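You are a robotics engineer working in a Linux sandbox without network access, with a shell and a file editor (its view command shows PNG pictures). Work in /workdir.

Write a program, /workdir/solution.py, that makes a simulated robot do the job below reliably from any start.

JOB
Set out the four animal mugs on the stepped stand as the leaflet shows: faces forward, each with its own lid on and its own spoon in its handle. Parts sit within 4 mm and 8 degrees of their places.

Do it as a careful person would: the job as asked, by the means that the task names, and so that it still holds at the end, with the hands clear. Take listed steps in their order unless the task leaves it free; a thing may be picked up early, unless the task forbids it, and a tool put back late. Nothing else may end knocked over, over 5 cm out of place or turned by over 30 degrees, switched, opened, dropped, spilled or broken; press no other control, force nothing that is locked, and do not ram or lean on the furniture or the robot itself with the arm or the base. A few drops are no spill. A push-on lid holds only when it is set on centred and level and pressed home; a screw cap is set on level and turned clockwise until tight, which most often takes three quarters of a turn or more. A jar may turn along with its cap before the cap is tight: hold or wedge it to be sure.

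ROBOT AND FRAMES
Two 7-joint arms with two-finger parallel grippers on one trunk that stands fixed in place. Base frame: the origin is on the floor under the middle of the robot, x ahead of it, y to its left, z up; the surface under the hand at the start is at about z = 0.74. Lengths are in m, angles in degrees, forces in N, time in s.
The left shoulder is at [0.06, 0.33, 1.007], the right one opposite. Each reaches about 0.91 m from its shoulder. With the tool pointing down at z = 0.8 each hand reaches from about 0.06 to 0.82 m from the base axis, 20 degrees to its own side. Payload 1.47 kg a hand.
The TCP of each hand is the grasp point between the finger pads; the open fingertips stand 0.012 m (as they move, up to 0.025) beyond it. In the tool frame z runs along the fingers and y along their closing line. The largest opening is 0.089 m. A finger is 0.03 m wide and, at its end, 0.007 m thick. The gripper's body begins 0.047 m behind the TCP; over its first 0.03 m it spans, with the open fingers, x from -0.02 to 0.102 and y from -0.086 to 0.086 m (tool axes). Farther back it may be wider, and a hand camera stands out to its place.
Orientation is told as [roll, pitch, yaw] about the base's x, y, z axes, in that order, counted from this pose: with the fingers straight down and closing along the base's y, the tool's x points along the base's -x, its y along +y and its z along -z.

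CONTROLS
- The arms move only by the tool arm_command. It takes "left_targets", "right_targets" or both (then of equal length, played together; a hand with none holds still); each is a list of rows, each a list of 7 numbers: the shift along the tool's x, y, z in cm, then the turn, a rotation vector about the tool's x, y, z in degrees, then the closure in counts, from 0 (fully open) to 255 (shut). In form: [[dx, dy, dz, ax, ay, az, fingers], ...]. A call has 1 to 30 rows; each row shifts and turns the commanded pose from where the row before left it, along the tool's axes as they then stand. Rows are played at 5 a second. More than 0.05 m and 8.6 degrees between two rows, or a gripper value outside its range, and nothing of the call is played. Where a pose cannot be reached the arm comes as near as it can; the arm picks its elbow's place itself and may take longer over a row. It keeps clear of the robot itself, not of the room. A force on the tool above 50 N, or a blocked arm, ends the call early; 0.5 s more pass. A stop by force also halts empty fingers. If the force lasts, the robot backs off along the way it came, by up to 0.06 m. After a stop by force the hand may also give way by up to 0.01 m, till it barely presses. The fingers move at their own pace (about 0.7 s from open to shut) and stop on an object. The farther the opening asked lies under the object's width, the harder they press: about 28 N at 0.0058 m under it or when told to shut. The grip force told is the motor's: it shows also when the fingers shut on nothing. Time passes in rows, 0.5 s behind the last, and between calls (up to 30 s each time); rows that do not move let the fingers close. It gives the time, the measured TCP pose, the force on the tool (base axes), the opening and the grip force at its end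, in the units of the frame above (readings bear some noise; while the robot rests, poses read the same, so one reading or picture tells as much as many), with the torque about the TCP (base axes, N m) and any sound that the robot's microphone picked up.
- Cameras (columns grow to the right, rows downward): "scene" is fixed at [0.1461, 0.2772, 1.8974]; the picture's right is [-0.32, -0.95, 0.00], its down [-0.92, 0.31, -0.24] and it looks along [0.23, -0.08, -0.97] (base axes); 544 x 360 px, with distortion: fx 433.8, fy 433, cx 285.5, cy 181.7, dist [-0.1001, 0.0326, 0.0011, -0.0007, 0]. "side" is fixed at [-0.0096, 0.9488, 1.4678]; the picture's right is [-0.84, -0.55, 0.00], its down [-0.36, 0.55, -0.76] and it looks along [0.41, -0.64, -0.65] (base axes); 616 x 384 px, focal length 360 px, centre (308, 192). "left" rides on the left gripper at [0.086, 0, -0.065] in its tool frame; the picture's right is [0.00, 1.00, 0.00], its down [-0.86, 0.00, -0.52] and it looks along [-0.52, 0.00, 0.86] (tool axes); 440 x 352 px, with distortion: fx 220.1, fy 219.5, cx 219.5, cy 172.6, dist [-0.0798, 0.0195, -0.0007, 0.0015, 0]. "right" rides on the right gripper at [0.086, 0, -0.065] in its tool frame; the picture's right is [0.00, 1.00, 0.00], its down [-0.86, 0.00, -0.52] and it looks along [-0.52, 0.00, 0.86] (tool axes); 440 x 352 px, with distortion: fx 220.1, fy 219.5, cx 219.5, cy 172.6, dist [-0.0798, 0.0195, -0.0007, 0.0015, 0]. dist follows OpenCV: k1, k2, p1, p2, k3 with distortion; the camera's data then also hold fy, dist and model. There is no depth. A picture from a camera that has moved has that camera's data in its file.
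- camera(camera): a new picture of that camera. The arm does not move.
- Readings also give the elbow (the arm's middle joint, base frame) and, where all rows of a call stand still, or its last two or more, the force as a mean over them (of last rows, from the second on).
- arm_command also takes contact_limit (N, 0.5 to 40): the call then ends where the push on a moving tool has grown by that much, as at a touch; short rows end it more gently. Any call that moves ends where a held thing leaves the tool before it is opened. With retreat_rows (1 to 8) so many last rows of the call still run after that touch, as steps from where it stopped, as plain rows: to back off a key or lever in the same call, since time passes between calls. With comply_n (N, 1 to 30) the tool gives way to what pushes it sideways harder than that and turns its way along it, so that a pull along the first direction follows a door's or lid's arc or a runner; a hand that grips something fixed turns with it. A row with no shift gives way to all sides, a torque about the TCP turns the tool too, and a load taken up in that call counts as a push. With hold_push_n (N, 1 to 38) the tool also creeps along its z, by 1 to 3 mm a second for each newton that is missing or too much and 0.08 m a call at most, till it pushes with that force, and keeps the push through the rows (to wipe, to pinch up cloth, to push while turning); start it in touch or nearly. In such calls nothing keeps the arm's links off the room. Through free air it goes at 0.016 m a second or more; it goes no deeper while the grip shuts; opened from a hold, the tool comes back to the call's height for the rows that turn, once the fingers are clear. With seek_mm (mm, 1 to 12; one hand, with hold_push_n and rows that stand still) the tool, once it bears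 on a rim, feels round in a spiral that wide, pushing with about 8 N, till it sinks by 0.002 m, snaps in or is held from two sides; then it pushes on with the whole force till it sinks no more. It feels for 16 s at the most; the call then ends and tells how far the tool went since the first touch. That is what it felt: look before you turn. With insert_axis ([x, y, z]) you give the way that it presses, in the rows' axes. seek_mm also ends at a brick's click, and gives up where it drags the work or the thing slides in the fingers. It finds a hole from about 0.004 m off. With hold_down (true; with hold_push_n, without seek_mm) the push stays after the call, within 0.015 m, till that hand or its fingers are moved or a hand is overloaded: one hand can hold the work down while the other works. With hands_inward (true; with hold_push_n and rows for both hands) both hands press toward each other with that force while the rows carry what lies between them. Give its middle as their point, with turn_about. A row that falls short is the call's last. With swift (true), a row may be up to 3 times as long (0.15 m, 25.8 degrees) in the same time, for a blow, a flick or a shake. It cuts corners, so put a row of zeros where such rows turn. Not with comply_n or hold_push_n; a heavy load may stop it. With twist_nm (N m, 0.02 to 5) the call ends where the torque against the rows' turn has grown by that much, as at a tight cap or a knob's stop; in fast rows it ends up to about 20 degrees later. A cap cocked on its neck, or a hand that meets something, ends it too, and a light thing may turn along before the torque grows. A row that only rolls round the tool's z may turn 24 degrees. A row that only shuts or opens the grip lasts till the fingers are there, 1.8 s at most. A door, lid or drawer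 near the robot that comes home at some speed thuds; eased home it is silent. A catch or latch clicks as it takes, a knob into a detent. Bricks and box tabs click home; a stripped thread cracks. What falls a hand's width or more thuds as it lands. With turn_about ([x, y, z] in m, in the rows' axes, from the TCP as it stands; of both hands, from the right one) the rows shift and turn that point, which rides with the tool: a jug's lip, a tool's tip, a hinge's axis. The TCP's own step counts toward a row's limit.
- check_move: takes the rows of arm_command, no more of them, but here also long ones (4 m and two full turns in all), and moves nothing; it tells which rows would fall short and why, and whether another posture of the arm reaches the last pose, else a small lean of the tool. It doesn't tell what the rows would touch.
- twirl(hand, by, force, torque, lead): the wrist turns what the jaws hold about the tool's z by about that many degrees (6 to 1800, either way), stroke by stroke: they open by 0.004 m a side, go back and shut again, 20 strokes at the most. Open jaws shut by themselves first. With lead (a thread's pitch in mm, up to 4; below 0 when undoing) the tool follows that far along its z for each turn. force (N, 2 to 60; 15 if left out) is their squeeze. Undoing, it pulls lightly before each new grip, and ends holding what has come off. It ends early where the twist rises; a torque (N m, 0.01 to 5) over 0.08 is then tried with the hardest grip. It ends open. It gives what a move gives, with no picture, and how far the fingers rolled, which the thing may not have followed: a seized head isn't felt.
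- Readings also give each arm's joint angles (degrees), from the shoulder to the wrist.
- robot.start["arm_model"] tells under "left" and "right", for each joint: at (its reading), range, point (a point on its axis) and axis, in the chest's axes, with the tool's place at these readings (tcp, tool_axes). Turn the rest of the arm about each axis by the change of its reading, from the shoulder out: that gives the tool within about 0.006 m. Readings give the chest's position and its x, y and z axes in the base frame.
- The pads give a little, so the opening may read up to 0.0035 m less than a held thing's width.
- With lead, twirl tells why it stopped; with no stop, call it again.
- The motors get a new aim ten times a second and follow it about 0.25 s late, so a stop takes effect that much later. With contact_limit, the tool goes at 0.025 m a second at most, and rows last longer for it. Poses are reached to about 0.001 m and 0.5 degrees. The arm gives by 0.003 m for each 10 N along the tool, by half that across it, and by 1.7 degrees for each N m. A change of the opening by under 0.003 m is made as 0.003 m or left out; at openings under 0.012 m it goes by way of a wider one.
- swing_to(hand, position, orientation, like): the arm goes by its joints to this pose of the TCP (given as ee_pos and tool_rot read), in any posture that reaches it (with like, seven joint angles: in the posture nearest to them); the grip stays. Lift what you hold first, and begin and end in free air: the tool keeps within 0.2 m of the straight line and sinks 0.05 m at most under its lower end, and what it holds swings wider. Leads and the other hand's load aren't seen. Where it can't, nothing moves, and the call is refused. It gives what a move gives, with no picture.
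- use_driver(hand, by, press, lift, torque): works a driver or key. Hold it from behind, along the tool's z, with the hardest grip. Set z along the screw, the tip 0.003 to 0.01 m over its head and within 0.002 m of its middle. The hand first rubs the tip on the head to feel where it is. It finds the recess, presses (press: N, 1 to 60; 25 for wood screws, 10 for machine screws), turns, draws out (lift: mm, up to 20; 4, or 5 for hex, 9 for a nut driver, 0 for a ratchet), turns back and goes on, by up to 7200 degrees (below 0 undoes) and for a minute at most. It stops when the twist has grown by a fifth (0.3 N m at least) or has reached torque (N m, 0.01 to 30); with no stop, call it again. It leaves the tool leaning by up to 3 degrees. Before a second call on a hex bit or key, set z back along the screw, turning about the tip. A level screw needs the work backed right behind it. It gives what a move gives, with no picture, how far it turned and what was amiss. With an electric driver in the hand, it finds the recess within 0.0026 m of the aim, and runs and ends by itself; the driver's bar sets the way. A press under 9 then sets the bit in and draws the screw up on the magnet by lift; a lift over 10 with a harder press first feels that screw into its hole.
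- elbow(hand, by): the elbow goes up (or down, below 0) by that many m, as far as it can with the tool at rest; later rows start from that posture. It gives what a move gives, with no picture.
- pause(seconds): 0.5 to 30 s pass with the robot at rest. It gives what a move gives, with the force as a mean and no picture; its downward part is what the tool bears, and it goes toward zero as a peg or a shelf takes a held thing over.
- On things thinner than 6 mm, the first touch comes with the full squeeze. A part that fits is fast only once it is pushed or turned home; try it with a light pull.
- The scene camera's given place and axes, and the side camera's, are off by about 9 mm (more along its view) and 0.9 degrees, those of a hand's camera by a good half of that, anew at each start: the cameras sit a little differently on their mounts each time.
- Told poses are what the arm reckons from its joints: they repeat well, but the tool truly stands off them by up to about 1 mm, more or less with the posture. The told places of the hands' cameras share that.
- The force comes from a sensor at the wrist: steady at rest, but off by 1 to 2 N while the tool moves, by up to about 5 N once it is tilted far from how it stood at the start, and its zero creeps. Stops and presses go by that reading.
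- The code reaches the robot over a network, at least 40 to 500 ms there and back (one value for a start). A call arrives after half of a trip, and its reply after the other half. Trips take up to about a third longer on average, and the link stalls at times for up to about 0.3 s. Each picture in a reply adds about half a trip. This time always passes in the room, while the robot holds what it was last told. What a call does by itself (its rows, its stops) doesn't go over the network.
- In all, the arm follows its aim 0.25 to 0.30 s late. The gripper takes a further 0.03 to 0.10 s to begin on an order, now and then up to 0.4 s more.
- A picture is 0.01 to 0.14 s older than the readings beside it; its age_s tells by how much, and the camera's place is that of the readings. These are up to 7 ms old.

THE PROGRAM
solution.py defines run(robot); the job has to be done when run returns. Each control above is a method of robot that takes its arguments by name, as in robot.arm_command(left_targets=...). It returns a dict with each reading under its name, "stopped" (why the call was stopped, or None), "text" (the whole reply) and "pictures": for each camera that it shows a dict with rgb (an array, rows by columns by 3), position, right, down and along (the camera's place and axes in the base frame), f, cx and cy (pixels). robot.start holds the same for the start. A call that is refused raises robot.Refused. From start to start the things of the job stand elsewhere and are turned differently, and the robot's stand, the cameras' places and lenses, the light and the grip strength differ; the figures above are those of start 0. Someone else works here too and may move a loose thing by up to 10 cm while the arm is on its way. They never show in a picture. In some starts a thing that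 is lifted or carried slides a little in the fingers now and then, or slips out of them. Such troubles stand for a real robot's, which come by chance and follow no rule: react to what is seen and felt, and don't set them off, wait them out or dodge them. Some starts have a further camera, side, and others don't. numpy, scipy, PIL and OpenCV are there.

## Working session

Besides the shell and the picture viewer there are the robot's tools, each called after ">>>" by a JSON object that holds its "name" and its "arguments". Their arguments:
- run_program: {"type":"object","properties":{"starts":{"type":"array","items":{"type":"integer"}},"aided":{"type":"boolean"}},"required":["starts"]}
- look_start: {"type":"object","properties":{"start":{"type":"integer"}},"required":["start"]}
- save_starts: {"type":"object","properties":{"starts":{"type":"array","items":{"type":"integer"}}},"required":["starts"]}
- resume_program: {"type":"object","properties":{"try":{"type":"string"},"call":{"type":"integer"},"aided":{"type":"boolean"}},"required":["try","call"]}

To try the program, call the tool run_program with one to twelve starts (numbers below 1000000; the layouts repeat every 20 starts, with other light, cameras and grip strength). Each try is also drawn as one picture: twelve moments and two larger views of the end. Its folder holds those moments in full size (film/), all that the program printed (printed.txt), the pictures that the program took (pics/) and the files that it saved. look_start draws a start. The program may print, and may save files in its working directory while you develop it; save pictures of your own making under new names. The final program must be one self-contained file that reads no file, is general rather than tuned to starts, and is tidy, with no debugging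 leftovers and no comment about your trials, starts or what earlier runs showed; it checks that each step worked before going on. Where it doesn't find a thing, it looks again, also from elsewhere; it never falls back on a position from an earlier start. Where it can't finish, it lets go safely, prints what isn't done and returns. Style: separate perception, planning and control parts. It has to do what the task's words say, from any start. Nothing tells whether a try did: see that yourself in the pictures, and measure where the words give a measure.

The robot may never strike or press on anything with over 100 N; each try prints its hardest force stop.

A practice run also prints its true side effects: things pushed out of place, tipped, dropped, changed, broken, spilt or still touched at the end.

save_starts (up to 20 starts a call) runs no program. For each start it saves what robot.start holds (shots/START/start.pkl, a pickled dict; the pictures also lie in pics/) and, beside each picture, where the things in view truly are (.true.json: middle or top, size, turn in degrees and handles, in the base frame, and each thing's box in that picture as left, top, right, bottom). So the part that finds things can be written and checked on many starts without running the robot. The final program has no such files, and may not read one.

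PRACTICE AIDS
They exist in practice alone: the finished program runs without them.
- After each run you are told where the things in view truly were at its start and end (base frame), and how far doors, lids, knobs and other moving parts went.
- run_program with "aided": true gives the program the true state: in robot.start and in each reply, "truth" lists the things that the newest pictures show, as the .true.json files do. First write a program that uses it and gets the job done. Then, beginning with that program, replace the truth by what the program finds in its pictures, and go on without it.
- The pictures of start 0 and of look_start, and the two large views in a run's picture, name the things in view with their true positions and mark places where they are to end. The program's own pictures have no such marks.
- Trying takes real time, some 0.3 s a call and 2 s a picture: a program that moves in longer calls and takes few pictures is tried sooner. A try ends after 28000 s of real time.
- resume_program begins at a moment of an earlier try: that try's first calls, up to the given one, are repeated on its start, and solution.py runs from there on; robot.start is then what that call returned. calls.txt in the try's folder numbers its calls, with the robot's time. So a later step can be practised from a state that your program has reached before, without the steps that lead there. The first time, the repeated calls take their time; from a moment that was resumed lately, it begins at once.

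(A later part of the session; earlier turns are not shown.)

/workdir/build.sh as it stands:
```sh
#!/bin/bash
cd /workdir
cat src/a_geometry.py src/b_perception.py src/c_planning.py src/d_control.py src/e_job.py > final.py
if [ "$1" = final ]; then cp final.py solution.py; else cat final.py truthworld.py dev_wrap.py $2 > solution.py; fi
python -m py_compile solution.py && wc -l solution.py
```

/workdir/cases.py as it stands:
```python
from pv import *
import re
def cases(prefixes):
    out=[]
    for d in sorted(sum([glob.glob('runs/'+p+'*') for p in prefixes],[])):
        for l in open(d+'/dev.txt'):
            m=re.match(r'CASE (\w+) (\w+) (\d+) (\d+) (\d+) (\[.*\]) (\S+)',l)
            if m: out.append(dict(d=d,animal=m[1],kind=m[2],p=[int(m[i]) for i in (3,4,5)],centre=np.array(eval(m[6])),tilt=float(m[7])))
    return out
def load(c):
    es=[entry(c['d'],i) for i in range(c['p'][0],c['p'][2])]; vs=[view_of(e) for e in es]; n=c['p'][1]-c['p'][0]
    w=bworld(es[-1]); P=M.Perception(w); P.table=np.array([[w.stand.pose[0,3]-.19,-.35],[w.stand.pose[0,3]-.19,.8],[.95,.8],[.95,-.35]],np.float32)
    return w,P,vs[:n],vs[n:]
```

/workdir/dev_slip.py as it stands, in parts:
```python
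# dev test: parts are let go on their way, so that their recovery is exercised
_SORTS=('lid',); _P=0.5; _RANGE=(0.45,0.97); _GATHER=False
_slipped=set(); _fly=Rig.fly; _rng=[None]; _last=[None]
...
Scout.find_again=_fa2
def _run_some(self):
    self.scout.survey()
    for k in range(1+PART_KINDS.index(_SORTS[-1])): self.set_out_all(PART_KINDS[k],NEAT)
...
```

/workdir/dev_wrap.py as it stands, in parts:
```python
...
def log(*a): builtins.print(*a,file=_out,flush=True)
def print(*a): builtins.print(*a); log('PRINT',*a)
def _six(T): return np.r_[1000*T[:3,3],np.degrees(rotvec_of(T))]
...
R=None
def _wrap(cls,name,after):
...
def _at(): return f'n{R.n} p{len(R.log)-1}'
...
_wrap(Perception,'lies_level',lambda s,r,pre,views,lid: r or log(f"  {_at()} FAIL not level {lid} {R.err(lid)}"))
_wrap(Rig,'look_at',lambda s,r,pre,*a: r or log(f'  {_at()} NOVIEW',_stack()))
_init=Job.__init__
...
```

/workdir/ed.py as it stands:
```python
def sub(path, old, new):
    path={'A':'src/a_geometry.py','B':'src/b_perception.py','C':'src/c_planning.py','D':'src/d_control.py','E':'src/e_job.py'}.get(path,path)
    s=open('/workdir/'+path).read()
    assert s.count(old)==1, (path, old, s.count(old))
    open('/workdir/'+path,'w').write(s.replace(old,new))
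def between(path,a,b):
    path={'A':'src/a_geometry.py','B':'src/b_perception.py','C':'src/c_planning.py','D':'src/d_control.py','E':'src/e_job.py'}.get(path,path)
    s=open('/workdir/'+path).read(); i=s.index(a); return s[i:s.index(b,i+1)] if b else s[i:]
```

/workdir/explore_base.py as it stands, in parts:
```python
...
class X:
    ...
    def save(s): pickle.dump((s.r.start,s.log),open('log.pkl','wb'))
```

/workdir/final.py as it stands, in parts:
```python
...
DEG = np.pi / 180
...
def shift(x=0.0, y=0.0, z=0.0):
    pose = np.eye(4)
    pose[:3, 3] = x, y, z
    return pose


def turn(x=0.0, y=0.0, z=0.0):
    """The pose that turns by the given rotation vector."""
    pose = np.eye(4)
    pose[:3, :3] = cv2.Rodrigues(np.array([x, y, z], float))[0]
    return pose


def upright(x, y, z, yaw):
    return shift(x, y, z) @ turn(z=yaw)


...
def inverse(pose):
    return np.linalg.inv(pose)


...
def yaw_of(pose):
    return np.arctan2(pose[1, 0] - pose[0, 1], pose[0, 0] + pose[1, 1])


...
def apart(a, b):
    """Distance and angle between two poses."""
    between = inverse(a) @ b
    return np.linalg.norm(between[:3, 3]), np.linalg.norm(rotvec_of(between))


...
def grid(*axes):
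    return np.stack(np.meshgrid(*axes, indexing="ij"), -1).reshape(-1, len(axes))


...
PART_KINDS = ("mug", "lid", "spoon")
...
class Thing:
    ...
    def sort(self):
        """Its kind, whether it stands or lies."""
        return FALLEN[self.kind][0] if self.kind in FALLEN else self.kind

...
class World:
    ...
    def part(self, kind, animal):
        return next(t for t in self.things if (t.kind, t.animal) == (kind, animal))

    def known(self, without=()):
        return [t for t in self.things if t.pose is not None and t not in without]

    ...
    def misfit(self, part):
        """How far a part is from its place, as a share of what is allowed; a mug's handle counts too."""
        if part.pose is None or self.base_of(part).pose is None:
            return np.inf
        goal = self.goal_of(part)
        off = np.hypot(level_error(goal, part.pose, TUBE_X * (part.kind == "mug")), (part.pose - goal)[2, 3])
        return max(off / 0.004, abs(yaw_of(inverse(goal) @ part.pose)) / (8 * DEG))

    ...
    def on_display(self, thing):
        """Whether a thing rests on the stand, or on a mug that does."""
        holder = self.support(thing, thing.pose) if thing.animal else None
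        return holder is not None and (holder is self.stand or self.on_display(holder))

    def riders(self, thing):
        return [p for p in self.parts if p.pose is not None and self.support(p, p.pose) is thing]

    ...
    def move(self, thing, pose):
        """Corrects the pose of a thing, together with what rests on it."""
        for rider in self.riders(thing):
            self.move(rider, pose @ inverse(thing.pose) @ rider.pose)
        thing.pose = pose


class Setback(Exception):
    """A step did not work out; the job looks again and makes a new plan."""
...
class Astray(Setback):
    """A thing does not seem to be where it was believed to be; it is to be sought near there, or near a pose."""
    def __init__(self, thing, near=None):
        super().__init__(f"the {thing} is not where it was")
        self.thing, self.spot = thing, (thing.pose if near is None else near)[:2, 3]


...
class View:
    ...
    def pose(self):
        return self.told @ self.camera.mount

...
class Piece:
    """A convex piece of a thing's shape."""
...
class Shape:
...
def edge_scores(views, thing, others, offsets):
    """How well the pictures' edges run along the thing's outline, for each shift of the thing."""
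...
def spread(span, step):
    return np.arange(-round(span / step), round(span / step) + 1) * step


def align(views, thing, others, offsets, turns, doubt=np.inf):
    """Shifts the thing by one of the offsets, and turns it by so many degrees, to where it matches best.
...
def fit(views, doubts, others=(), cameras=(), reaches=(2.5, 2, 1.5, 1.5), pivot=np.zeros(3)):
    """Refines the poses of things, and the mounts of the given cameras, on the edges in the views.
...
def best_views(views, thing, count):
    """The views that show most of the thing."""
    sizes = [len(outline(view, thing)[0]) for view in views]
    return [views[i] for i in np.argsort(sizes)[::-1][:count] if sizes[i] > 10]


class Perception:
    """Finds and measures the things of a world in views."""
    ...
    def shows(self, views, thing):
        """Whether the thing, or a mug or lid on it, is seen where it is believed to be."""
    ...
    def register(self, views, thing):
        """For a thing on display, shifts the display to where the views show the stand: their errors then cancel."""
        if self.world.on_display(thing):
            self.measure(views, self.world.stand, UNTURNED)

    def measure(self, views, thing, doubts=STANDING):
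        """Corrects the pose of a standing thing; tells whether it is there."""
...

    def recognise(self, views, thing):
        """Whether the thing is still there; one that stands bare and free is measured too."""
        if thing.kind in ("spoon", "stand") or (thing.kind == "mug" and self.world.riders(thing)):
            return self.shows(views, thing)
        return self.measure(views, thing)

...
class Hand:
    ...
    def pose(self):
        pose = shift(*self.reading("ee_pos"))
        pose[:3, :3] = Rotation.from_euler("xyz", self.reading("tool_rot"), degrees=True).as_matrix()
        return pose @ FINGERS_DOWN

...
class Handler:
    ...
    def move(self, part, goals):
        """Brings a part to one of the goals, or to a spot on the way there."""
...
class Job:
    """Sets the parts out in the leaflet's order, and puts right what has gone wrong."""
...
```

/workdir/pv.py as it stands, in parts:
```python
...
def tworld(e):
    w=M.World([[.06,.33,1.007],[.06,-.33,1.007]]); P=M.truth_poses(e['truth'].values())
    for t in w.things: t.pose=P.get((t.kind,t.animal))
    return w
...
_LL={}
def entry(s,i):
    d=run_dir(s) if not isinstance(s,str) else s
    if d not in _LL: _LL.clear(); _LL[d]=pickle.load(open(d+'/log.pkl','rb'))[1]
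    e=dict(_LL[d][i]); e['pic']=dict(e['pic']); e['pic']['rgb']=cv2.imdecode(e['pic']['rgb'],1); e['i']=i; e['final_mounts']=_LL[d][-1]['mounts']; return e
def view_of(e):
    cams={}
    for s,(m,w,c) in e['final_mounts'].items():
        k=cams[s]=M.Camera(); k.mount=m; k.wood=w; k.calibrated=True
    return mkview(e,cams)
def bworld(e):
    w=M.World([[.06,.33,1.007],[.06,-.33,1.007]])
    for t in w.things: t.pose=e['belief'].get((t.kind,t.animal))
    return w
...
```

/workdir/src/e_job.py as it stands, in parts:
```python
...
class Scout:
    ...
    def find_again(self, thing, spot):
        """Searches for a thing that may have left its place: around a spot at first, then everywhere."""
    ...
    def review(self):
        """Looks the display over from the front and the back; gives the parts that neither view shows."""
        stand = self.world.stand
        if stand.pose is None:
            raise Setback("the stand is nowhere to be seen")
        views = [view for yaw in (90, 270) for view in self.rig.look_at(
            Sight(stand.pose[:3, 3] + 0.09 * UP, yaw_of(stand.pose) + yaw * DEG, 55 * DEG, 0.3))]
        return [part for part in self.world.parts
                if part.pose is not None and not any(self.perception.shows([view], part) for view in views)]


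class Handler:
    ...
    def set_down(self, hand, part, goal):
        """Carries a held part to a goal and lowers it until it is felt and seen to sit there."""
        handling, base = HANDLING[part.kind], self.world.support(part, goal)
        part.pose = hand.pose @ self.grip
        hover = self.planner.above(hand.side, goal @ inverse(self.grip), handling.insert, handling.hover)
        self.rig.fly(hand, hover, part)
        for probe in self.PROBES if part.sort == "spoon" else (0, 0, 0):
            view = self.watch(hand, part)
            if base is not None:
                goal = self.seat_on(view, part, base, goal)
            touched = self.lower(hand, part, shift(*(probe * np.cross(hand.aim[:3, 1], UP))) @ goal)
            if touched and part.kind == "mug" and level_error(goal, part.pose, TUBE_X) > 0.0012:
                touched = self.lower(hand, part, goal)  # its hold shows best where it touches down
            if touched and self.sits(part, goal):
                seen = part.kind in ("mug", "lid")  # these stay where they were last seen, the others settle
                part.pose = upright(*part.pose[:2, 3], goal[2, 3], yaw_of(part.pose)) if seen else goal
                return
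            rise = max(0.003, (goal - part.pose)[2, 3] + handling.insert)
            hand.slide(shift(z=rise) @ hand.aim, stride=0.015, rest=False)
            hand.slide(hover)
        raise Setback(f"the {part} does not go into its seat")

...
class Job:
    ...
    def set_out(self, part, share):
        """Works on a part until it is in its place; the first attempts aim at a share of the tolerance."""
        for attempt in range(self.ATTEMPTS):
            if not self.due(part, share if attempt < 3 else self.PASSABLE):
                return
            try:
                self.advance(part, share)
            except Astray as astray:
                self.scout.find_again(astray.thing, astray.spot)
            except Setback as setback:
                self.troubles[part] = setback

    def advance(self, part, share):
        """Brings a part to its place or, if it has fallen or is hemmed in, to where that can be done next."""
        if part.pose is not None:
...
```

```bash
cd /workdir && awk '/n324 /,/n467 /' runs/042_start406/dev.txt | sed 's/  */ /g' | cut -c1-150 | head -70; grep -n "frog lid" runs/042_start406/dev.txt | tail -14 | sed 's/  */ /g' | cut -c1-150
```

```text
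 n324 p75 choose frog lid [0.97, 0.27, 0.25] m0.54
 n324 p75 find_missing(2) still missing: []
 n324 p75 FIND_AGAIN frog lid d err[ -0.4 -0.4 -0. -179.8]
 n328 p76 measure frog lid ok m0.54 d[-0.5 -0.4 -0.6] err[ 0.1 0.1 0. 179.7]
 n328 p76 marks frog lid [-0.02, 0.1]
 n331 p77 measure frog lid ok m0.55 d[ 0.8 0. -0.1] err[ -0.7 0.1 0. 179.6]
 n331 p77 marks frog lid [1.56, 1.41]
frog lid left grasp[ 0. 0. 180.] w0.017 cost0.5 t 521.4
 n335 p78 measure frog lid ok m0.54 d[ 0.4 -0.5 0. ] err[-0.3 -0.4 0. -0.4]
 n338 p79 measure frog lid ok m0.55 d[ 0.7 -0.2 0. ] err[ 0.3 -0.6 0. -0.4]
 n345 p80 held frog lid m0.60 d[-0.9 -0.1 0.3 -0. -0.3 0.5] togoal[-0.6 0. 45.8 0.1 -0.2 0.6] err[ 0.2 -0.1 0.8 0.5]
 n345 p80 measure stand ok m0.80 d[-0. 0. -0.] err[ 0.6 -0.5 0. -0.1]
 n345 p80 measure frog mug ok m0.37 d[ 0.4 -0.5 -0. ] err[ 2. -4.2 0. 4.9]
 n349 p81 held frog lid m0.57 d[ 0.6 -0.1 -0.1 -0.3 -0.5 -0.1] togoal[ 0.9 -0.1 7.3 -0.3 -0.7 0.1] err[0.8 0.1 0.3 1. ]
 n352 p82 held frog lid m0.58 d[ 0.2 -0.3 0.1 0.1 0.1 -0.1] togoal[-0.1 0.5 45.3 -0.1 -0.8 0.5] err[ 0. -0.3 0.4 0.4]
 n352 p82 measure stand ok m0.80 d[ 0.3 -0.1 -0. ] err[ 0.9 -0.7 0. -0.1]
 n352 p82 measure frog mug ok m0.38 d[ 0.3 -0.4 -0. ] err[ 2.4 -4.5 0. 4.9]
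 n356 p83 held frog lid m0.58 d[-0.1 0.4 0.2 -0.4 -0.6 0.1] togoal[ 0.1 -0.1 7.4 -0.5 -0.5 0.1] err[ 0.4 -0.2 0.4 1. ]
 n359 p84 held frog lid m0.59 d[-0.2 -0.3 0. 0.1 0. -0.2] togoal[-1. 0.7 45.7 -0.3 -1. 0.4] err[ 0.4 -0.2 0.7 0.4]
 n359 p84 measure stand ok m0.80 d[-0.2 -0.1 -0. ] err[ 0.8 -0.7 0. -0.1]
 n359 p84 measure frog mug ok m0.38 d[-0.2 -0.1 -0. ] err[ 2.2 -4.6 0. 4.9]
 n363 p85 held frog lid m0.57 d[ 0.3 -0.1 -0.4 0. -0.3 0.2] togoal[ 0.9 -0.2 7.2 -0.4 -0.8 0.2] err[ 1. -0.4 0.2 1.1]
 n370 p86 held frog lid m0.54 d[ 0.5 0.2 -0.1 0.2 0. -0.2] togoal[-264.7 313.6 -81.6 0.3 0.1 10.5] err[ 0.7 -0.5 1.4 0.4]
 n374 p87 held frog lid m0.58 d[-0.3 -0.2 -0.3 0.2 1.8 -0.1] togoal[-264.6 313.5 -127.1 -0.2 1.8 10.5] err[ 0.7 -0.6 -0.1 0.4]
 SETBACK move n377 p87: the frog lid does not go into its seat
frog lid left grasp[ 0. 0. 180.] w0.017 cost2.0 t 575.6
 n380 p88 measure frog lid ok m0.54 d[-0.1 0.1 0. ] err[ 0.6 -0.5 0. 0.4]
 n383 p89 measure frog lid ok m0.57 d[ 0.3 -0.1 0. ] err[ 0.9 -0.6 0. 0.4]
 n390 p90 held frog lid m0.59 d[-0. -1.1 -2.8 -0.2 -0.3 -1.7] togoal[-0.4 -1.1 42. -0.1 -0.3 -1.6] err[ 0.5 -0.1 -0. 0.3]
 n390 p90 measure stand ok m0.80 d[ 0.2 -0. -0. ] err[ 0.9 -0.7 0. -0.1]
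 n390 p90 measure frog mug ok m0.37 d[ 0.2 0.2 -0. ] err[ 2.3 -4.4 0. 4.9]
 n394 p91 held frog lid m0.56 d[-0. -0.1 0.8 -0.4 -0.7 0.1] togoal[ 1. -0.3 7.5 -0.5 -0.8 0.2] err[ 0.2 -0.5 1.5 1.1]
 n397 p92 held frog lid m0.59 d[ 0.1 0.3 -0.8 0. 0.3 0. ] togoal[ 0.1 -1.4 42.4 -0.4 -0.8 -1.6] err[ 0.2 -0.5 0.4 0.3]
 n397 p92 measure stand ok m0.80 d[ 0.1 0.3 -0. ] err[ 1. -0.5 0. -0.1]
 n397 p92 measure frog mug ok m0.37 d[ 0.2 -0. -0. ] err[ 2.6 -4.4 0. 4.9]
 n401 p93 held frog lid m0.56 d[-0. -0.4 0. -0.2 -0.1 -0.1] togoal[-0.2 -0.2 7. -0.3 -0.2 -0.1] err[ 0.2 -0.3 0. 0.8]
 n404 p94 held frog lid m0.59 d[-0.3 0.2 -0. -0.3 0.4 -0.3] togoal[-0.7 -1. 42.3 -1. -0.3 -1.9] err[-0.2 -1.1 0.3 0. ]
 n404 p94 measure stand ok m0.80 d[-0.3 -0.2 -0. ] err[ 0.7 -0.6 0. -0.1]
 n404 p94 measure frog mug ok m0.37 d[-0.2 -0.1 -0. ] err[ 2.4 -4.6 0. 4.9]
 n408 p95 held frog lid m0.57 d[ 0.3 -0.2 0.5 0.1 -0.3 0. ] togoal[ 0.3 -0.3 7.4 0. -0.4 -0.2] err[ 0.6 -0.5 0.4 0.7]
 n415 p96 held frog lid m0.50 d[ 0.1 0. -0. 0.1 -0.2 0.2] togoal[-264.5 313.1 -82. 0.1 -0.1 10.4] err[-0. -0.1 1. 0.3]
 n419 p97 held frog lid m0.56 d[ 0. -0.2 -0. -0.1 1.5 -0.2] togoal[-264.4 314.1 -126.8 -0.2 1.5 10.3] err[ 0.2 -0.1 0.2 0.2]
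 SETBACK move n422 p97: the frog lid does not go into its seat
frog lid left grasp[ 0. 0. 180.] w0.017 cost4.5 t 627.2
 n425 p98 measure frog lid ok m0.54 d[ 0.1 -0. -0. ] err[ 0.3 -0.1 0. 0.2]
 n428 p99 measure frog lid ok m0.56 d[-0.2 0.1 0. ] err[ 0. -0.1 0. 0.2]
 n435 p100 held frog lid m0.58 d[ 0.2 -0.8 0.3 -0.1 -0.5 -0.1] togoal[ 0.5 -0.3 45. 0.1 -0.5 -0.2] err[ 0.8 -0.5 -0. 0.7]
 n435 p100 measure stand ok m0.80 d[ 0.2 -0. -0. ] err[ 0.9 -0.7 0. -0.1]
 n435 p100 measure frog mug ok m0.38 d[ 0. -0.2 -0. ] err[ 2.5 -4.8 0. 4.9]
 n439 p101 held frog lid m0.58 d[ 0.3 -0.2 -0.1 0. -0.6 0.3] togoal[ 0.3 -0.3 7.2 0. -0.7 0.6] err[ 0.6 -0.7 0.3 0.5]
 n442 p102 held frog lid m0.58 d[-0.1 -0.2 -0.1 -0.1 0.2 -0.3] togoal[-0.2 -0.2 45. -0. -1. -0.2] err[ 0.1 -0.6 1.1 0.7]
 n442 p102 measure stand ok m0.80 d[-0.1 0.1 -0. ] err[ 0.8 -0.5 0. -0.1]
 n442 p102 measure frog mug ok m0.37 d[-0.2 0.6 -0. ] err[ 2.2 -4.2 0. 4.9]
 n446 p103 held frog lid m0.58 d[ 0.4 0.3 0.5 -0. -0.8 0.2] togoal[ 0.6 -1. 7.5 -0.1 -0.8 0.5] err[ 0.7 -0.8 0.5 0.4]
 n449 p104 held frog lid m0.59 d[-0.1 -0.3 -0.4 -0. 0.4 -0.1] togoal[ 0.8 -1.2 46. -0. -1.4 -0.1] err[ 0.8 -0.1 1. 0.8]
 n449 p104 measure stand ok m0.80 d[ 0.3 -0.4 -0. ] err[ 1.1 -0.9 0. -0.1]
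 n449 p104 measure frog mug ok m0.36 d[ 0.2 -0.5 -0. ] err[ 2.5 -4.7 0. 4.9]
 n453 p105 held frog lid m0.59 d[ 0.1 0.2 0.4 0. -0.5 0.1] togoal[ 0.3 -0.6 7.3 -0.1 -0.8 0.5] err[0.4 0.1 0.3 0.4]
 n460 p106 held frog lid m0.53 d[ 0.3 0. -0.1 -0.2 0.3 -0.2] togoal[-264.8 314.4 -82.2 -0.2 0.4 10.1] err[-0. -0.8 1.8 1. ]
 n464 p107 held frog lid m0.61 d[ 0.1 -0.4 -0.2 0.2 0.4 -0.1] togoal[-264.3 313.6 -126.6 -0.1 0.3 10. ] err[ 0.3 -0.7 0.4 0.9]
 SETBACK move n467 p107: the frog lid does not go into its seat
315: n787 p178 held frog lid m0.60 d[ 0.5 -0.1 0.3 0. -0. -0.2] togoal[ 0.4 -0.7 45.4 -0.3 -1.3 0.2] err[0.5 0. 1.4 0.1]
318: n791 p179 held frog lid m0.59 d[ 0. 0.3 -0.2 0.2 -0.3 0.4] togoal[ 0.7 0.4 7.3 -0.2 -0.6 0.6] err[0. 0.1 0.3 0.5]
319: n798 p180 held frog lid m0.52 d[-0.2 0.1 -3.6 0.2 0.3 -3.9] togoal[-263.8 312.6 -85.4 0.2 0.1 4.3] err[ 0.6 -0.5 1.6 0.2]
320: n802 p181 held frog lid m0.61 d[ 0.3 0. 0.1 -0.3 -0.8 -0.3] togoal[-263.3 312.9 -126.4 -0.1 -0.6 8.5] err[ 1.1 -0.4 0.6 0.4]
321: SETBACK move n805 p181: the frog lid does not go into its seat
446:frog lid left grasp[ 0. 0. 180.] w0.017 cost50.0 t 1533.0
447: n1131 p253 measure frog lid ok m0.52 d[-0.7 -0.2 0. ] err[ 0.4 -0.6 0. 0.4]
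448: n1134 p254 measure frog lid ok m0.56 d[ 0.2 -0.2 0. ] err[ 0.6 -0.8 0. 0.4]
449: n1140 p255 held frog lid m0.59 d[ 0.1 -0.6 0.1 -0.3 -0.4 -0. ] togoal[-0.1 -0.4 45.3 -0.4 -0.4 -0.1] err[ 0.2 -0.1 0.3 0.6]
452: n1144 p256 held frog lid m0.59 d[ 0.2 -0.1 -0.1 0. -0.4 0.1] togoal[ 0.6 -0.5 0.2 0. -0.5 0.2] err[ 0.7 -0.1 0.2 0.9]
454: n1151 p257 measure frog lid ok m0.35 d[-0.3 0.4 -0.3] err[0.4 0.4 0. 0.6]
455: n1151 p257 placed frog lid togoal[ 0.7 0.1 -0. -0.1]
472: n1187 p266 shows frog lid ok m0.45 g0.97 err[ 0.7 0.5 0. -0. ] review
483:TRUE frog mug [ 0.7 -0.7 0. -1. ] | bunny mug [ 0.7 -0.6 0. 0. ] | koala mug [ 0.5 -0.1 0. 0. ] | fox mug [ 0.7 -0.4 0. -1. ] | frog lid [ 0.2 -0.
```

```bash
cd /workdir && awk '/n900 /,0' runs/042_start406/dev.txt | grep -E "frog (mug|spoon)" | sed 's/  */ /g' | cut -c1-150 | head -30;  awk '/n200 /,/n324 /' runs/042_start406/dev.txt | grep -E "frog mug" | sed 's/  */ /g' | cut -c1-150 | head
```

```text
 n967 p214 shows frog spoon ok m0.53 g0.93 err[-0.2 -0.2 -0. -0.1]
frog spoon left grasp[ 0. 12. 180.] w0.0063 cost4.0 t 1323.2
 n980 p217 held frog spoon m0.34 d[-0. -1.6 0. -0.9 0. -0. ] togoal[-0.2 -1.7 78.4 -1. 0.1 -0.2] err[ 0.5 0.4 0.4 -0.3]
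 n980 p217 base frog mug d[-2.1 -1.7 0. ] err[ 0.1 -6. 0. 4.9]
 n984 p218 held frog spoon m-0.03 d[ 0. 0. -0. 0. 0. 0.] togoal[ 0.4 -0.7 -0.3 0. -0.3 0.2] err[ 0.4 -0. -0.2 0.1]
 n992 p220 shows frog mug ok m0.40 g0.69 err[ 0.2 -6.3 0. 5.9]
 n992 p220 shows frog spoon ok m0.42 g0.92 err[ 0.3 0.8 0. -0.1]
 n992 p220 nudge frog mug d[ 0.1 0.4 -1.2] misfit1.00 err[ 0.3 -5.9 0. 4.7]
 n992 p220 placed frog spoon togoal[0. 0. 0. 0.]
 n1082 p242 shows frog mug ok m0.42 g0.69 err[ 0.4 -6.3 0. 4.7]
 n1082 p242 shows frog spoon ok m0.44 g0.93 err[ 0.5 -0.6 0. -1.3]
frog spoon left grasp[ 0. 0. 180.] w0.0063 cost0.9 t 1473.1
 n1096 p245 held frog spoon m0.39 d[-0. 0.2 0. -0.1 0. -0. ] togoal[ 17.7 -253.5 4.1 -0.1 0. -86.1] err[ 0.2 -0.4 0.1 0.6]
 n1100 p246 held frog spoon m0.24 d[0. 0.9 0. 0.3 0. 0. ] togoal[ 18.8 -253.4 -74. 0.2 -0.2 -86.6] err[0.2 0.5 0. 0.1]
 n1107 p247 shows frog spoon ok m0.49 g0.92 err[ 0.4 -0.4 -0. 0.5]
 n1107 p247 placed frog spoon togoal[ 16.6 -252.9 -74. -86.2]
frog mug left grasp[ 0. 0. 180.] w0.073 cost0.5 t 1507.8
 n1111 p248 measure frog mug ok m0.65 d[-0.1 5.3 -6.3] err[ 0.6 -0.4 0. 0.4]
 n1114 p249 measure frog mug ok m0.67 d[-0.1 0.1 0.1] err[ 0.5 -0.3 0. 0.5]
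 n1119 p250 held frog mug m0.63 d[-0.5 -0.5 0.2 -0. -0. 0. ] togoal[-0.7 0. 30.4 -0. -0. -0. ] err[-0.3 -0.5 0.4 -0.1]
 n1123 p251 held frog mug m0.66 d[-0.2 0.4 -0.1 0. 0.3 -0.1] togoal[ 0.2 -0.4 0.5 -0. 0.2 -0.1] err[ 0.3 -0.1 0.5 -0.2]
 n1127 p252 measure frog mug ok m0.68 d[ 0.2 0.1 -0.1] err[ 0.5 0. 0. -0.3]
 n1127 p252 placed frog mug togoal[ 0.1 -0.4 -0. -0.2]
 n1140 p255 measure frog mug ok m0.61 d[-0.2 0.1 -0. ] err[ 0.3 0.1 0. -0.3]
 n1154 p258 shows frog spoon ok m0.51 g0.90 err[ 0.5 0.1 -0. 0.4]
frog spoon left grasp[ 0. 0. 180.] w0.0063 cost3.2 t 1568.2
 n1168 p261 held frog spoon m0.52 d[-0. -1.3 0. -0.5 0. 0. ] togoal[ 0.6 -1.2 78.7 -0.5 -0.1 -0.1] err[ 1.1 -0.7 0.7 0.6]
 n1168 p261 base frog mug d[ 0.4 -0. 0. ] err[ 0.4 -0. 0. -0.3]
 n1172 p262 held frog spoon m0.17 d[-0. -0.8 0. -0.5 -0. -0. ] togoal[ 0.5 -1. 0.2 -0.5 0. -0.1] err[ 0.5 -0.7 0.2 0.6]
 n1180 p264 shows frog mug ok m0.42 g0.81 err[ 0.4 -0.3 0. 0.7]
```

```bash
cd /workdir && export OMP_NUM_THREADS=1 OPENBLAS_NUM_THREADS=1 && cat > t_x.py <<'E'
from cases import *
rng=np.random.default_rng(1); out=[]
def err(tw,w,m):
    T=M.inverse(M.inverse(tw.stand.pose)@tw.part('mug',m.animal).pose)@(M.inverse(w.stand.pose)@m.pose); return 1000*np.hypot(*T[:2,3]),abs(M.yaw_of(T))/M.DEG
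for i,c in enumerate(cases(['039'])):
    if i%2!=int(sys.argv[1]): continue
    w,P,far,near=load(c); tw=tworld(entry(c['d'],c['p'][2]-1)); keep={t:t.pose for t in w.things}
    for a in M.ANIMALS:
        m=w.part('mug',a)
        if m.pose is None or not w.on_display(m): continue
        for nv in (2,4):
          for pert in (0,1):
            for t,p in keep.items(): t.pose=p
            e0=err(tw,w,m)
            if pert: an=rng.uniform(0,7); w.move(m,m.pose@M.upright(.005*np.cos(an),.005*np.sin(an),0,rng.uniform(-6,6)*M.DEG))
            n=len(M.best_views(far[:nv],m,5)); ok=P.measure(far[:nv],m)
            out.append((len(w.riders(m))>0,nv,pert,n,ok,*err(tw,w,m),*e0))
np.save(f'd{1+int(sys.argv[1])}.npy',np.array(out,float))
E
(python t_x.py 0 & python t_x.py 1; wait); python - <<'E'
import numpy as np
np.set_printoptions(precision=1,suppress=True)
A=np.vstack([np.load('d1.npy'),np.load('d2.npy')])
print('before',np.sort(A[(A[:,1]==2)&(A[:,2]==0),7])[-12:])
for lid in (0,1):
  for nv in (2,4):
    for pert in (0,1):
        m=(A[:,0]==lid)&(A[:,1]==nv)&(A[:,2]==pert); k=m&(A[:,4]>0)
        print('lidded',lid,'views',nv,'pert',pert,m.sum(),'ok',k.sum(),'pos',np.percentile(A[k,5],[50,90,97,100]),'yaw',np.percentile(A[k,6],[50,90,97,100]))
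E
```

```text
before [1.6 1.6 2.1 2.1 2.1 2.1 2.3 2.6 3.6 3.6 3.6 4.2]
lidded 0 views 2 pert 0 93 ok 90 pos [0.6 1.2 1.4 1.9] yaw [0.3 1.  1.3 2. ]
lidded 0 views 2 pert 1 93 ok 90 pos [0.6 1.2 1.3 1.5] yaw [ 0.3  1.   3.6 15.6]
lidded 0 views 4 pert 0 93 ok 93 pos [0.6 1.  1.2 1.4] yaw [ 0.3  0.7  1.7 17.9]
lidded 0 views 4 pert 1 93 ok 93 pos [0.6 1.1 1.2 1.4] yaw [ 0.2  0.7  1.4 16.5]
lidded 1 views 2 pert 0 7 ok 7 pos [0.7 1.4 1.5 1.5] yaw [0.5 1.2 1.9 2.2]
lidded 1 views 2 pert 1 7 ok 7 pos [1.4 4.8 5.2 5.4] yaw [0.6 4.4 5.3 5.6]
lidded 1 views 4 pert 0 7 ok 7 pos [0.6 1.2 1.2 1.3] yaw [0.2 0.5 0.5 0.5]
lidded 1 views 4 pert 1 7 ok 7 pos [1.3 2.3 3.1 3.4] yaw [0.5 1.3 2.1 2.4]
```

```bash
cd /workdir && export OMP_NUM_THREADS=1 OPENBLAS_NUM_THREADS=1 && cat > t_x.py <<'E'
from pv import *
import pickle
so=M.shape_of; C={}
def shape_of(kind,animal):
    if kind=='full mug':
        if animal not in C:
            f=so('filled handle',animal); m=so('mug',animal)
            C[animal]=M.Shape(m.pieces[:1]+f.pieces+[M.Piece(p.points+(0,0,M.LID_SEAT)) for p in so('lid',animal).pieces],f.creases)
        return C[animal]
    return so(kind,animal)
M.shape_of=shape_of
rng=np.random.default_rng(1); out=[]
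def err(tw,w,m):
    T=M.inverse(M.inverse(tw.stand.pose)@tw.part('mug',m.animal).pose)@(M.inverse(w.stand.pose)@m.pose); return 1000*np.hypot(*T[:2,3]),abs(M.yaw_of(T))/M.DEG
ds=[d for d in sorted(glob.glob('runs/02[789]*')+glob.glob('runs/04[012]*')) if os.path.exists(d+'/log.pkl') and 'All parts are' in open(d+'/dev.txt').read()][int(sys.argv[1])::2][:16]
for d in ds:
    entry(d,0); import pv; L=pv._LL[d]; idx=[i for i,e in enumerate(L) if 'review' in e['tag']][-2:]
    es=[entry(d,i) for i in idx]; vs=[view_of(e) for e in es]; w=bworld(es[-1]); tw=tworld(es[-1]); P=M.Perception(w); keep={t:t.pose for t in w.things}
    for a in M.ANIMALS:
        m=w.part('mug',a)
        for pert in (0,1):
            an=rng.uniform(0,7); D=M.upright(.005*np.cos(an),.005*np.sin(an),0,rng.uniform(-6,6)*M.DEG) if pert else np.eye(4); r=[]
            for var in 'abc':
                for t,p in keep.items(): t.pose=p
                e0=err(tw,w,m); w.move(m,m.pose@D)
                if var=='a': P.measure(vs,m)
                else:
                    P.register(vs,m); f=M.Thing('full mug',a,m.pose); others=w.known([m,*w.riders(m)])
                    M.align(vs,f,others,M.grid(M.spread(.007,.001),M.spread(.007,.001),[0]),range(-8,9,2),0.01)
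                    if var=='b': M.fit(vs,{f:M.STANDING},others)
                    w.move(m,f.pose)
                    if var=='c':
                        p0=m.pose; M.fit(vs,{m:M.STANDING},w.known(),reaches=(1.5,1.5)); p1,m.pose=m.pose,p0; w.move(m,p1)
                r+=[*err(tw,w,m),w.misfit(m)]
            out.append((pert,*e0,*r))
np.save(f'd{1+int(sys.argv[1])}.npy',np.array(out,float))
E
(python t_x.py 0 & python t_x.py 1; wait); python - <<'E'
import numpy as np
np.set_printoptions(precision=2,suppress=True)
A=np.vstack([np.load('d1.npy'),np.load('d2.npy')]); q=[50,90,97,100]
print(len(A),'before',np.percentile(A[:,1],q),np.percentile(A[:,2],q))
for pert in (0,1):
    for j,v in enumerate('abc'):
        B=A[A[:,0]==pert][:,3+3*j:6+3*j]; print(pert,v,'pos',np.percentile(B[:,0],q),'yaw',np.percentile(B[:,1],q),'misfit',np.percentile(B[:,2],q))
E
```

```text
256 before [0.81 1.76 2.22 3.41] [0.41 1.06 1.34 1.99]
0 a pos [0.85 1.57 1.87 3.02] yaw [0.78 2.11 2.77 3.36] misfit [0.34 0.72 0.91 1.18]
0 b pos [0.92 1.55 1.85 2.55] yaw [0.81 2.02 2.48 2.95] misfit [0.4  0.7  0.85 1.17]
0 c pos [0.86 1.53 1.67 2.28] yaw [0.7  1.81 2.42 2.96] misfit [0.34 0.6  0.86 1.13]
1 a pos [1.01 3.43 5.75 8.99] yaw [1.3  3.88 4.86 8.77] misfit [0.44 1.01 1.33 2.58]
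1 b pos [0.91 1.57 1.86 2.55] yaw [0.87 2.17 2.48 2.93] misfit [0.42 0.71 0.85 1.19]
1 c pos [0.85 1.5  1.82 2.22] yaw [0.73 2.14 2.84 3.07] misfit [0.36 0.77 0.92 1.12]
```

```bash
cd /workdir && export OMP_NUM_THREADS=1 OPENBLAS_NUM_THREADS=1 && python - <<'E'
from ed import *
sub('B','''    def recognise(self, views, thing):''','''    def measure_knock(self, views, mug):
        """Corrects the pose of a mug, along with what it bears, if distant views show it clearly off its place."""
        self.register(views, mug)
        believed, group, others = mug.pose, [mug, *self.world.riders(mug)], self.world.known()
        offsets, found = grid(spread(0.009, 0.001), spread(0.009, 0.001), [0]), []
        for angle in range(-12, 13, 2):
            self.world.move(mug, believed @ turn(z=angle * DEG))
            scores = sum(edge_scores(views, thing, others, offsets) for thing in group)
            found.append((scores.max(), shift(*offsets[scores.argmax()]) @ mug.pose))
        seen = max(found, key=lambda pair: pair[0])[1]
        distance, angle = apart(seen, believed)
        self.world.move(mug, seen if distance > 0.0028 or angle > 5 * DEG else believed)

    def recognise(self, views, thing):''')
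s=open('t_x.py').read()
s=s[:s.index("            for var in 'abc':")]+'''            for t,p in keep.items(): t.pose=p
            w.move(m,m.pose@D); rel=M.inverse(w.stand.pose)@m.pose
            A0=M.apart; rec=[]
            def ap(a,b): r=A0(a,b); rec.append(r); return r
            M.apart=ap; P.measure_knock(vs,m); M.apart=A0
            out.append((pert,1000*rec[-1][0],rec[-1][1]/M.DEG,*err(tw,w,m),w.misfit(m)))
np.save(f'd{1+int(sys.argv[1])}.npy',np.array(out,float))
'''
s=s.replace("[:16]","[:22]")
open('t_x.py','w').write(s)
E
time (python t_x.py 0 & python t_x.py 1; wait); python - <<'E'
import numpy as np
np.set_printoptions(precision=2,suppress=True)
A=np.vstack([np.load('d1.npy'),np.load('d2.npy')]); q=[0,3,10,50,90,97,100]
for pert in (0,1):
    B=A[A[:,0]==pert]; print(pert,len(B),'shift',np.percentile(B[:,1],q),'turn',np.percentile(B[:,2],q),'\n  pos',np.percentile(B[:,3],q),'misfit',np.percentile(B[:,5],q))
E
```

```text
0 172 shift [0.   0.   0.   1.   1.41 1.41 2.83] turn [0. 0. 0. 0. 2. 2. 2.] 
  pos [0.03 0.13 0.31 0.81 1.66 2.21 3.41] misfit [0.05 0.1  0.14 0.34 0.56 0.76 0.88]
1 172 shift [3.61 4.02 4.24 5.1  5.83 6.32 7.07] turn [0. 0. 0. 2. 6. 6. 8.] 
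  pos [0.07 0.18 0.34 0.98 1.7  2.08 3.82] misfit [0.08 0.15 0.22 0.43 0.79 0.9  1.33]
real	1m37.777s
user	3m7.059s
sys	0m0.764s
```

```bash
cd /workdir && python - <<'E'
from ed import *
sub('B',"seen if distance > 0.0028 or angle > 5 * DEG else believed","seen if distance > 0.0025 or angle > 3 * DEG else believed")
sub('E','''        """Looks the display over from the front and the back; gives the parts that neither view shows."""''',
'''        """Checks the display from the front and the back; gives the parts that neither view shows."""''')
sub('E','''55 * DEG, 0.3))]
        return [part''','''55 * DEG, 0.3))]
        for mug in self.world.riders(stand):
            if mug.kind == "mug" and len(views) > 1:
                self.perception.measure_knock(views, mug)
        return [part''')
sub('E','''        raise Setback(f"the {part} does not go into its seat")''','''        raise Setback(f"the {part} cannot be set down") if base is None else Astray(base)''')
sub('E','''            except Astray as astray:
                self.scout.find_again(astray.thing, astray.spot)
            except Setback as setback:
                self.troubles[part] = setback
''','''            except Setback as setback:
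                self.troubles[part] = setback
                if isinstance(setback, Astray):
                    self.scout.find_again(setback.thing, setback.spot)
''')
sub('A','''f"the {thing} is not where it was")''','''f"the {thing} was not as expected")''')
sub('dev_wrap.py',"_wrap(Rig,'look_at'","""_wrap(Perception,'measure_knock',lambda s,r,pre,views,t: apart(pre[1],t.pose)[0]>0.0024 and log(f"  {_at()} FAIL KNOCKED {t} d{_six(inverse(pre[1])@t.pose)[[0,1,5]]} {R.err(t)}"))
_wrap(Rig,'look_at'""")
E
grep -n "def find_again" -A18 src/e_job.py | head -5; ./build.sh dev dev_slip.py
```

```text
112:    def find_again(self, thing, spot):
113-        """Searches for a thing that may have left its place: around a spot at first, then everywhere."""
114-        self.rig.rise()
115-        views, lost_before = [], {t for t in self.world.missing() if (t.sort, t.animal) != (thing.sort, thing.animal)}
116-        for yaw in (0, 90, 180, 270):
2496 solution.py
```

```bash
cd /workdir && python - <<'E'
from ed import *
s=open('dev_slip.py').read()
s=s[:s.index('def _run_some')]+'''_soa=Job.set_out_all
def _soa2(self,kind,share):
    if PART_KINDS.index(kind)<=PART_KINDS.index(_SORTS[-1]): _soa(self,kind,share)
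Job.set_out_all=_soa2
_ip=Job.in_place
Job.in_place=lambda self,part,share=1.0: PART_KINDS.index(part.kind)>PART_KINDS.index(_SORTS[-1]) or _ip(self,part,share)
'''
s=s.replace("_SORTS=('lid',); _P=0.5; _RANGE=(0.45,0.97)","_SORTS=('mug',); _P=0.7; _RANGE=(0.35,0.97)")
open('dev_slip.py','w').write(s)
E
./build.sh dev dev_slip.py
```

```text
2498 solution.py
```

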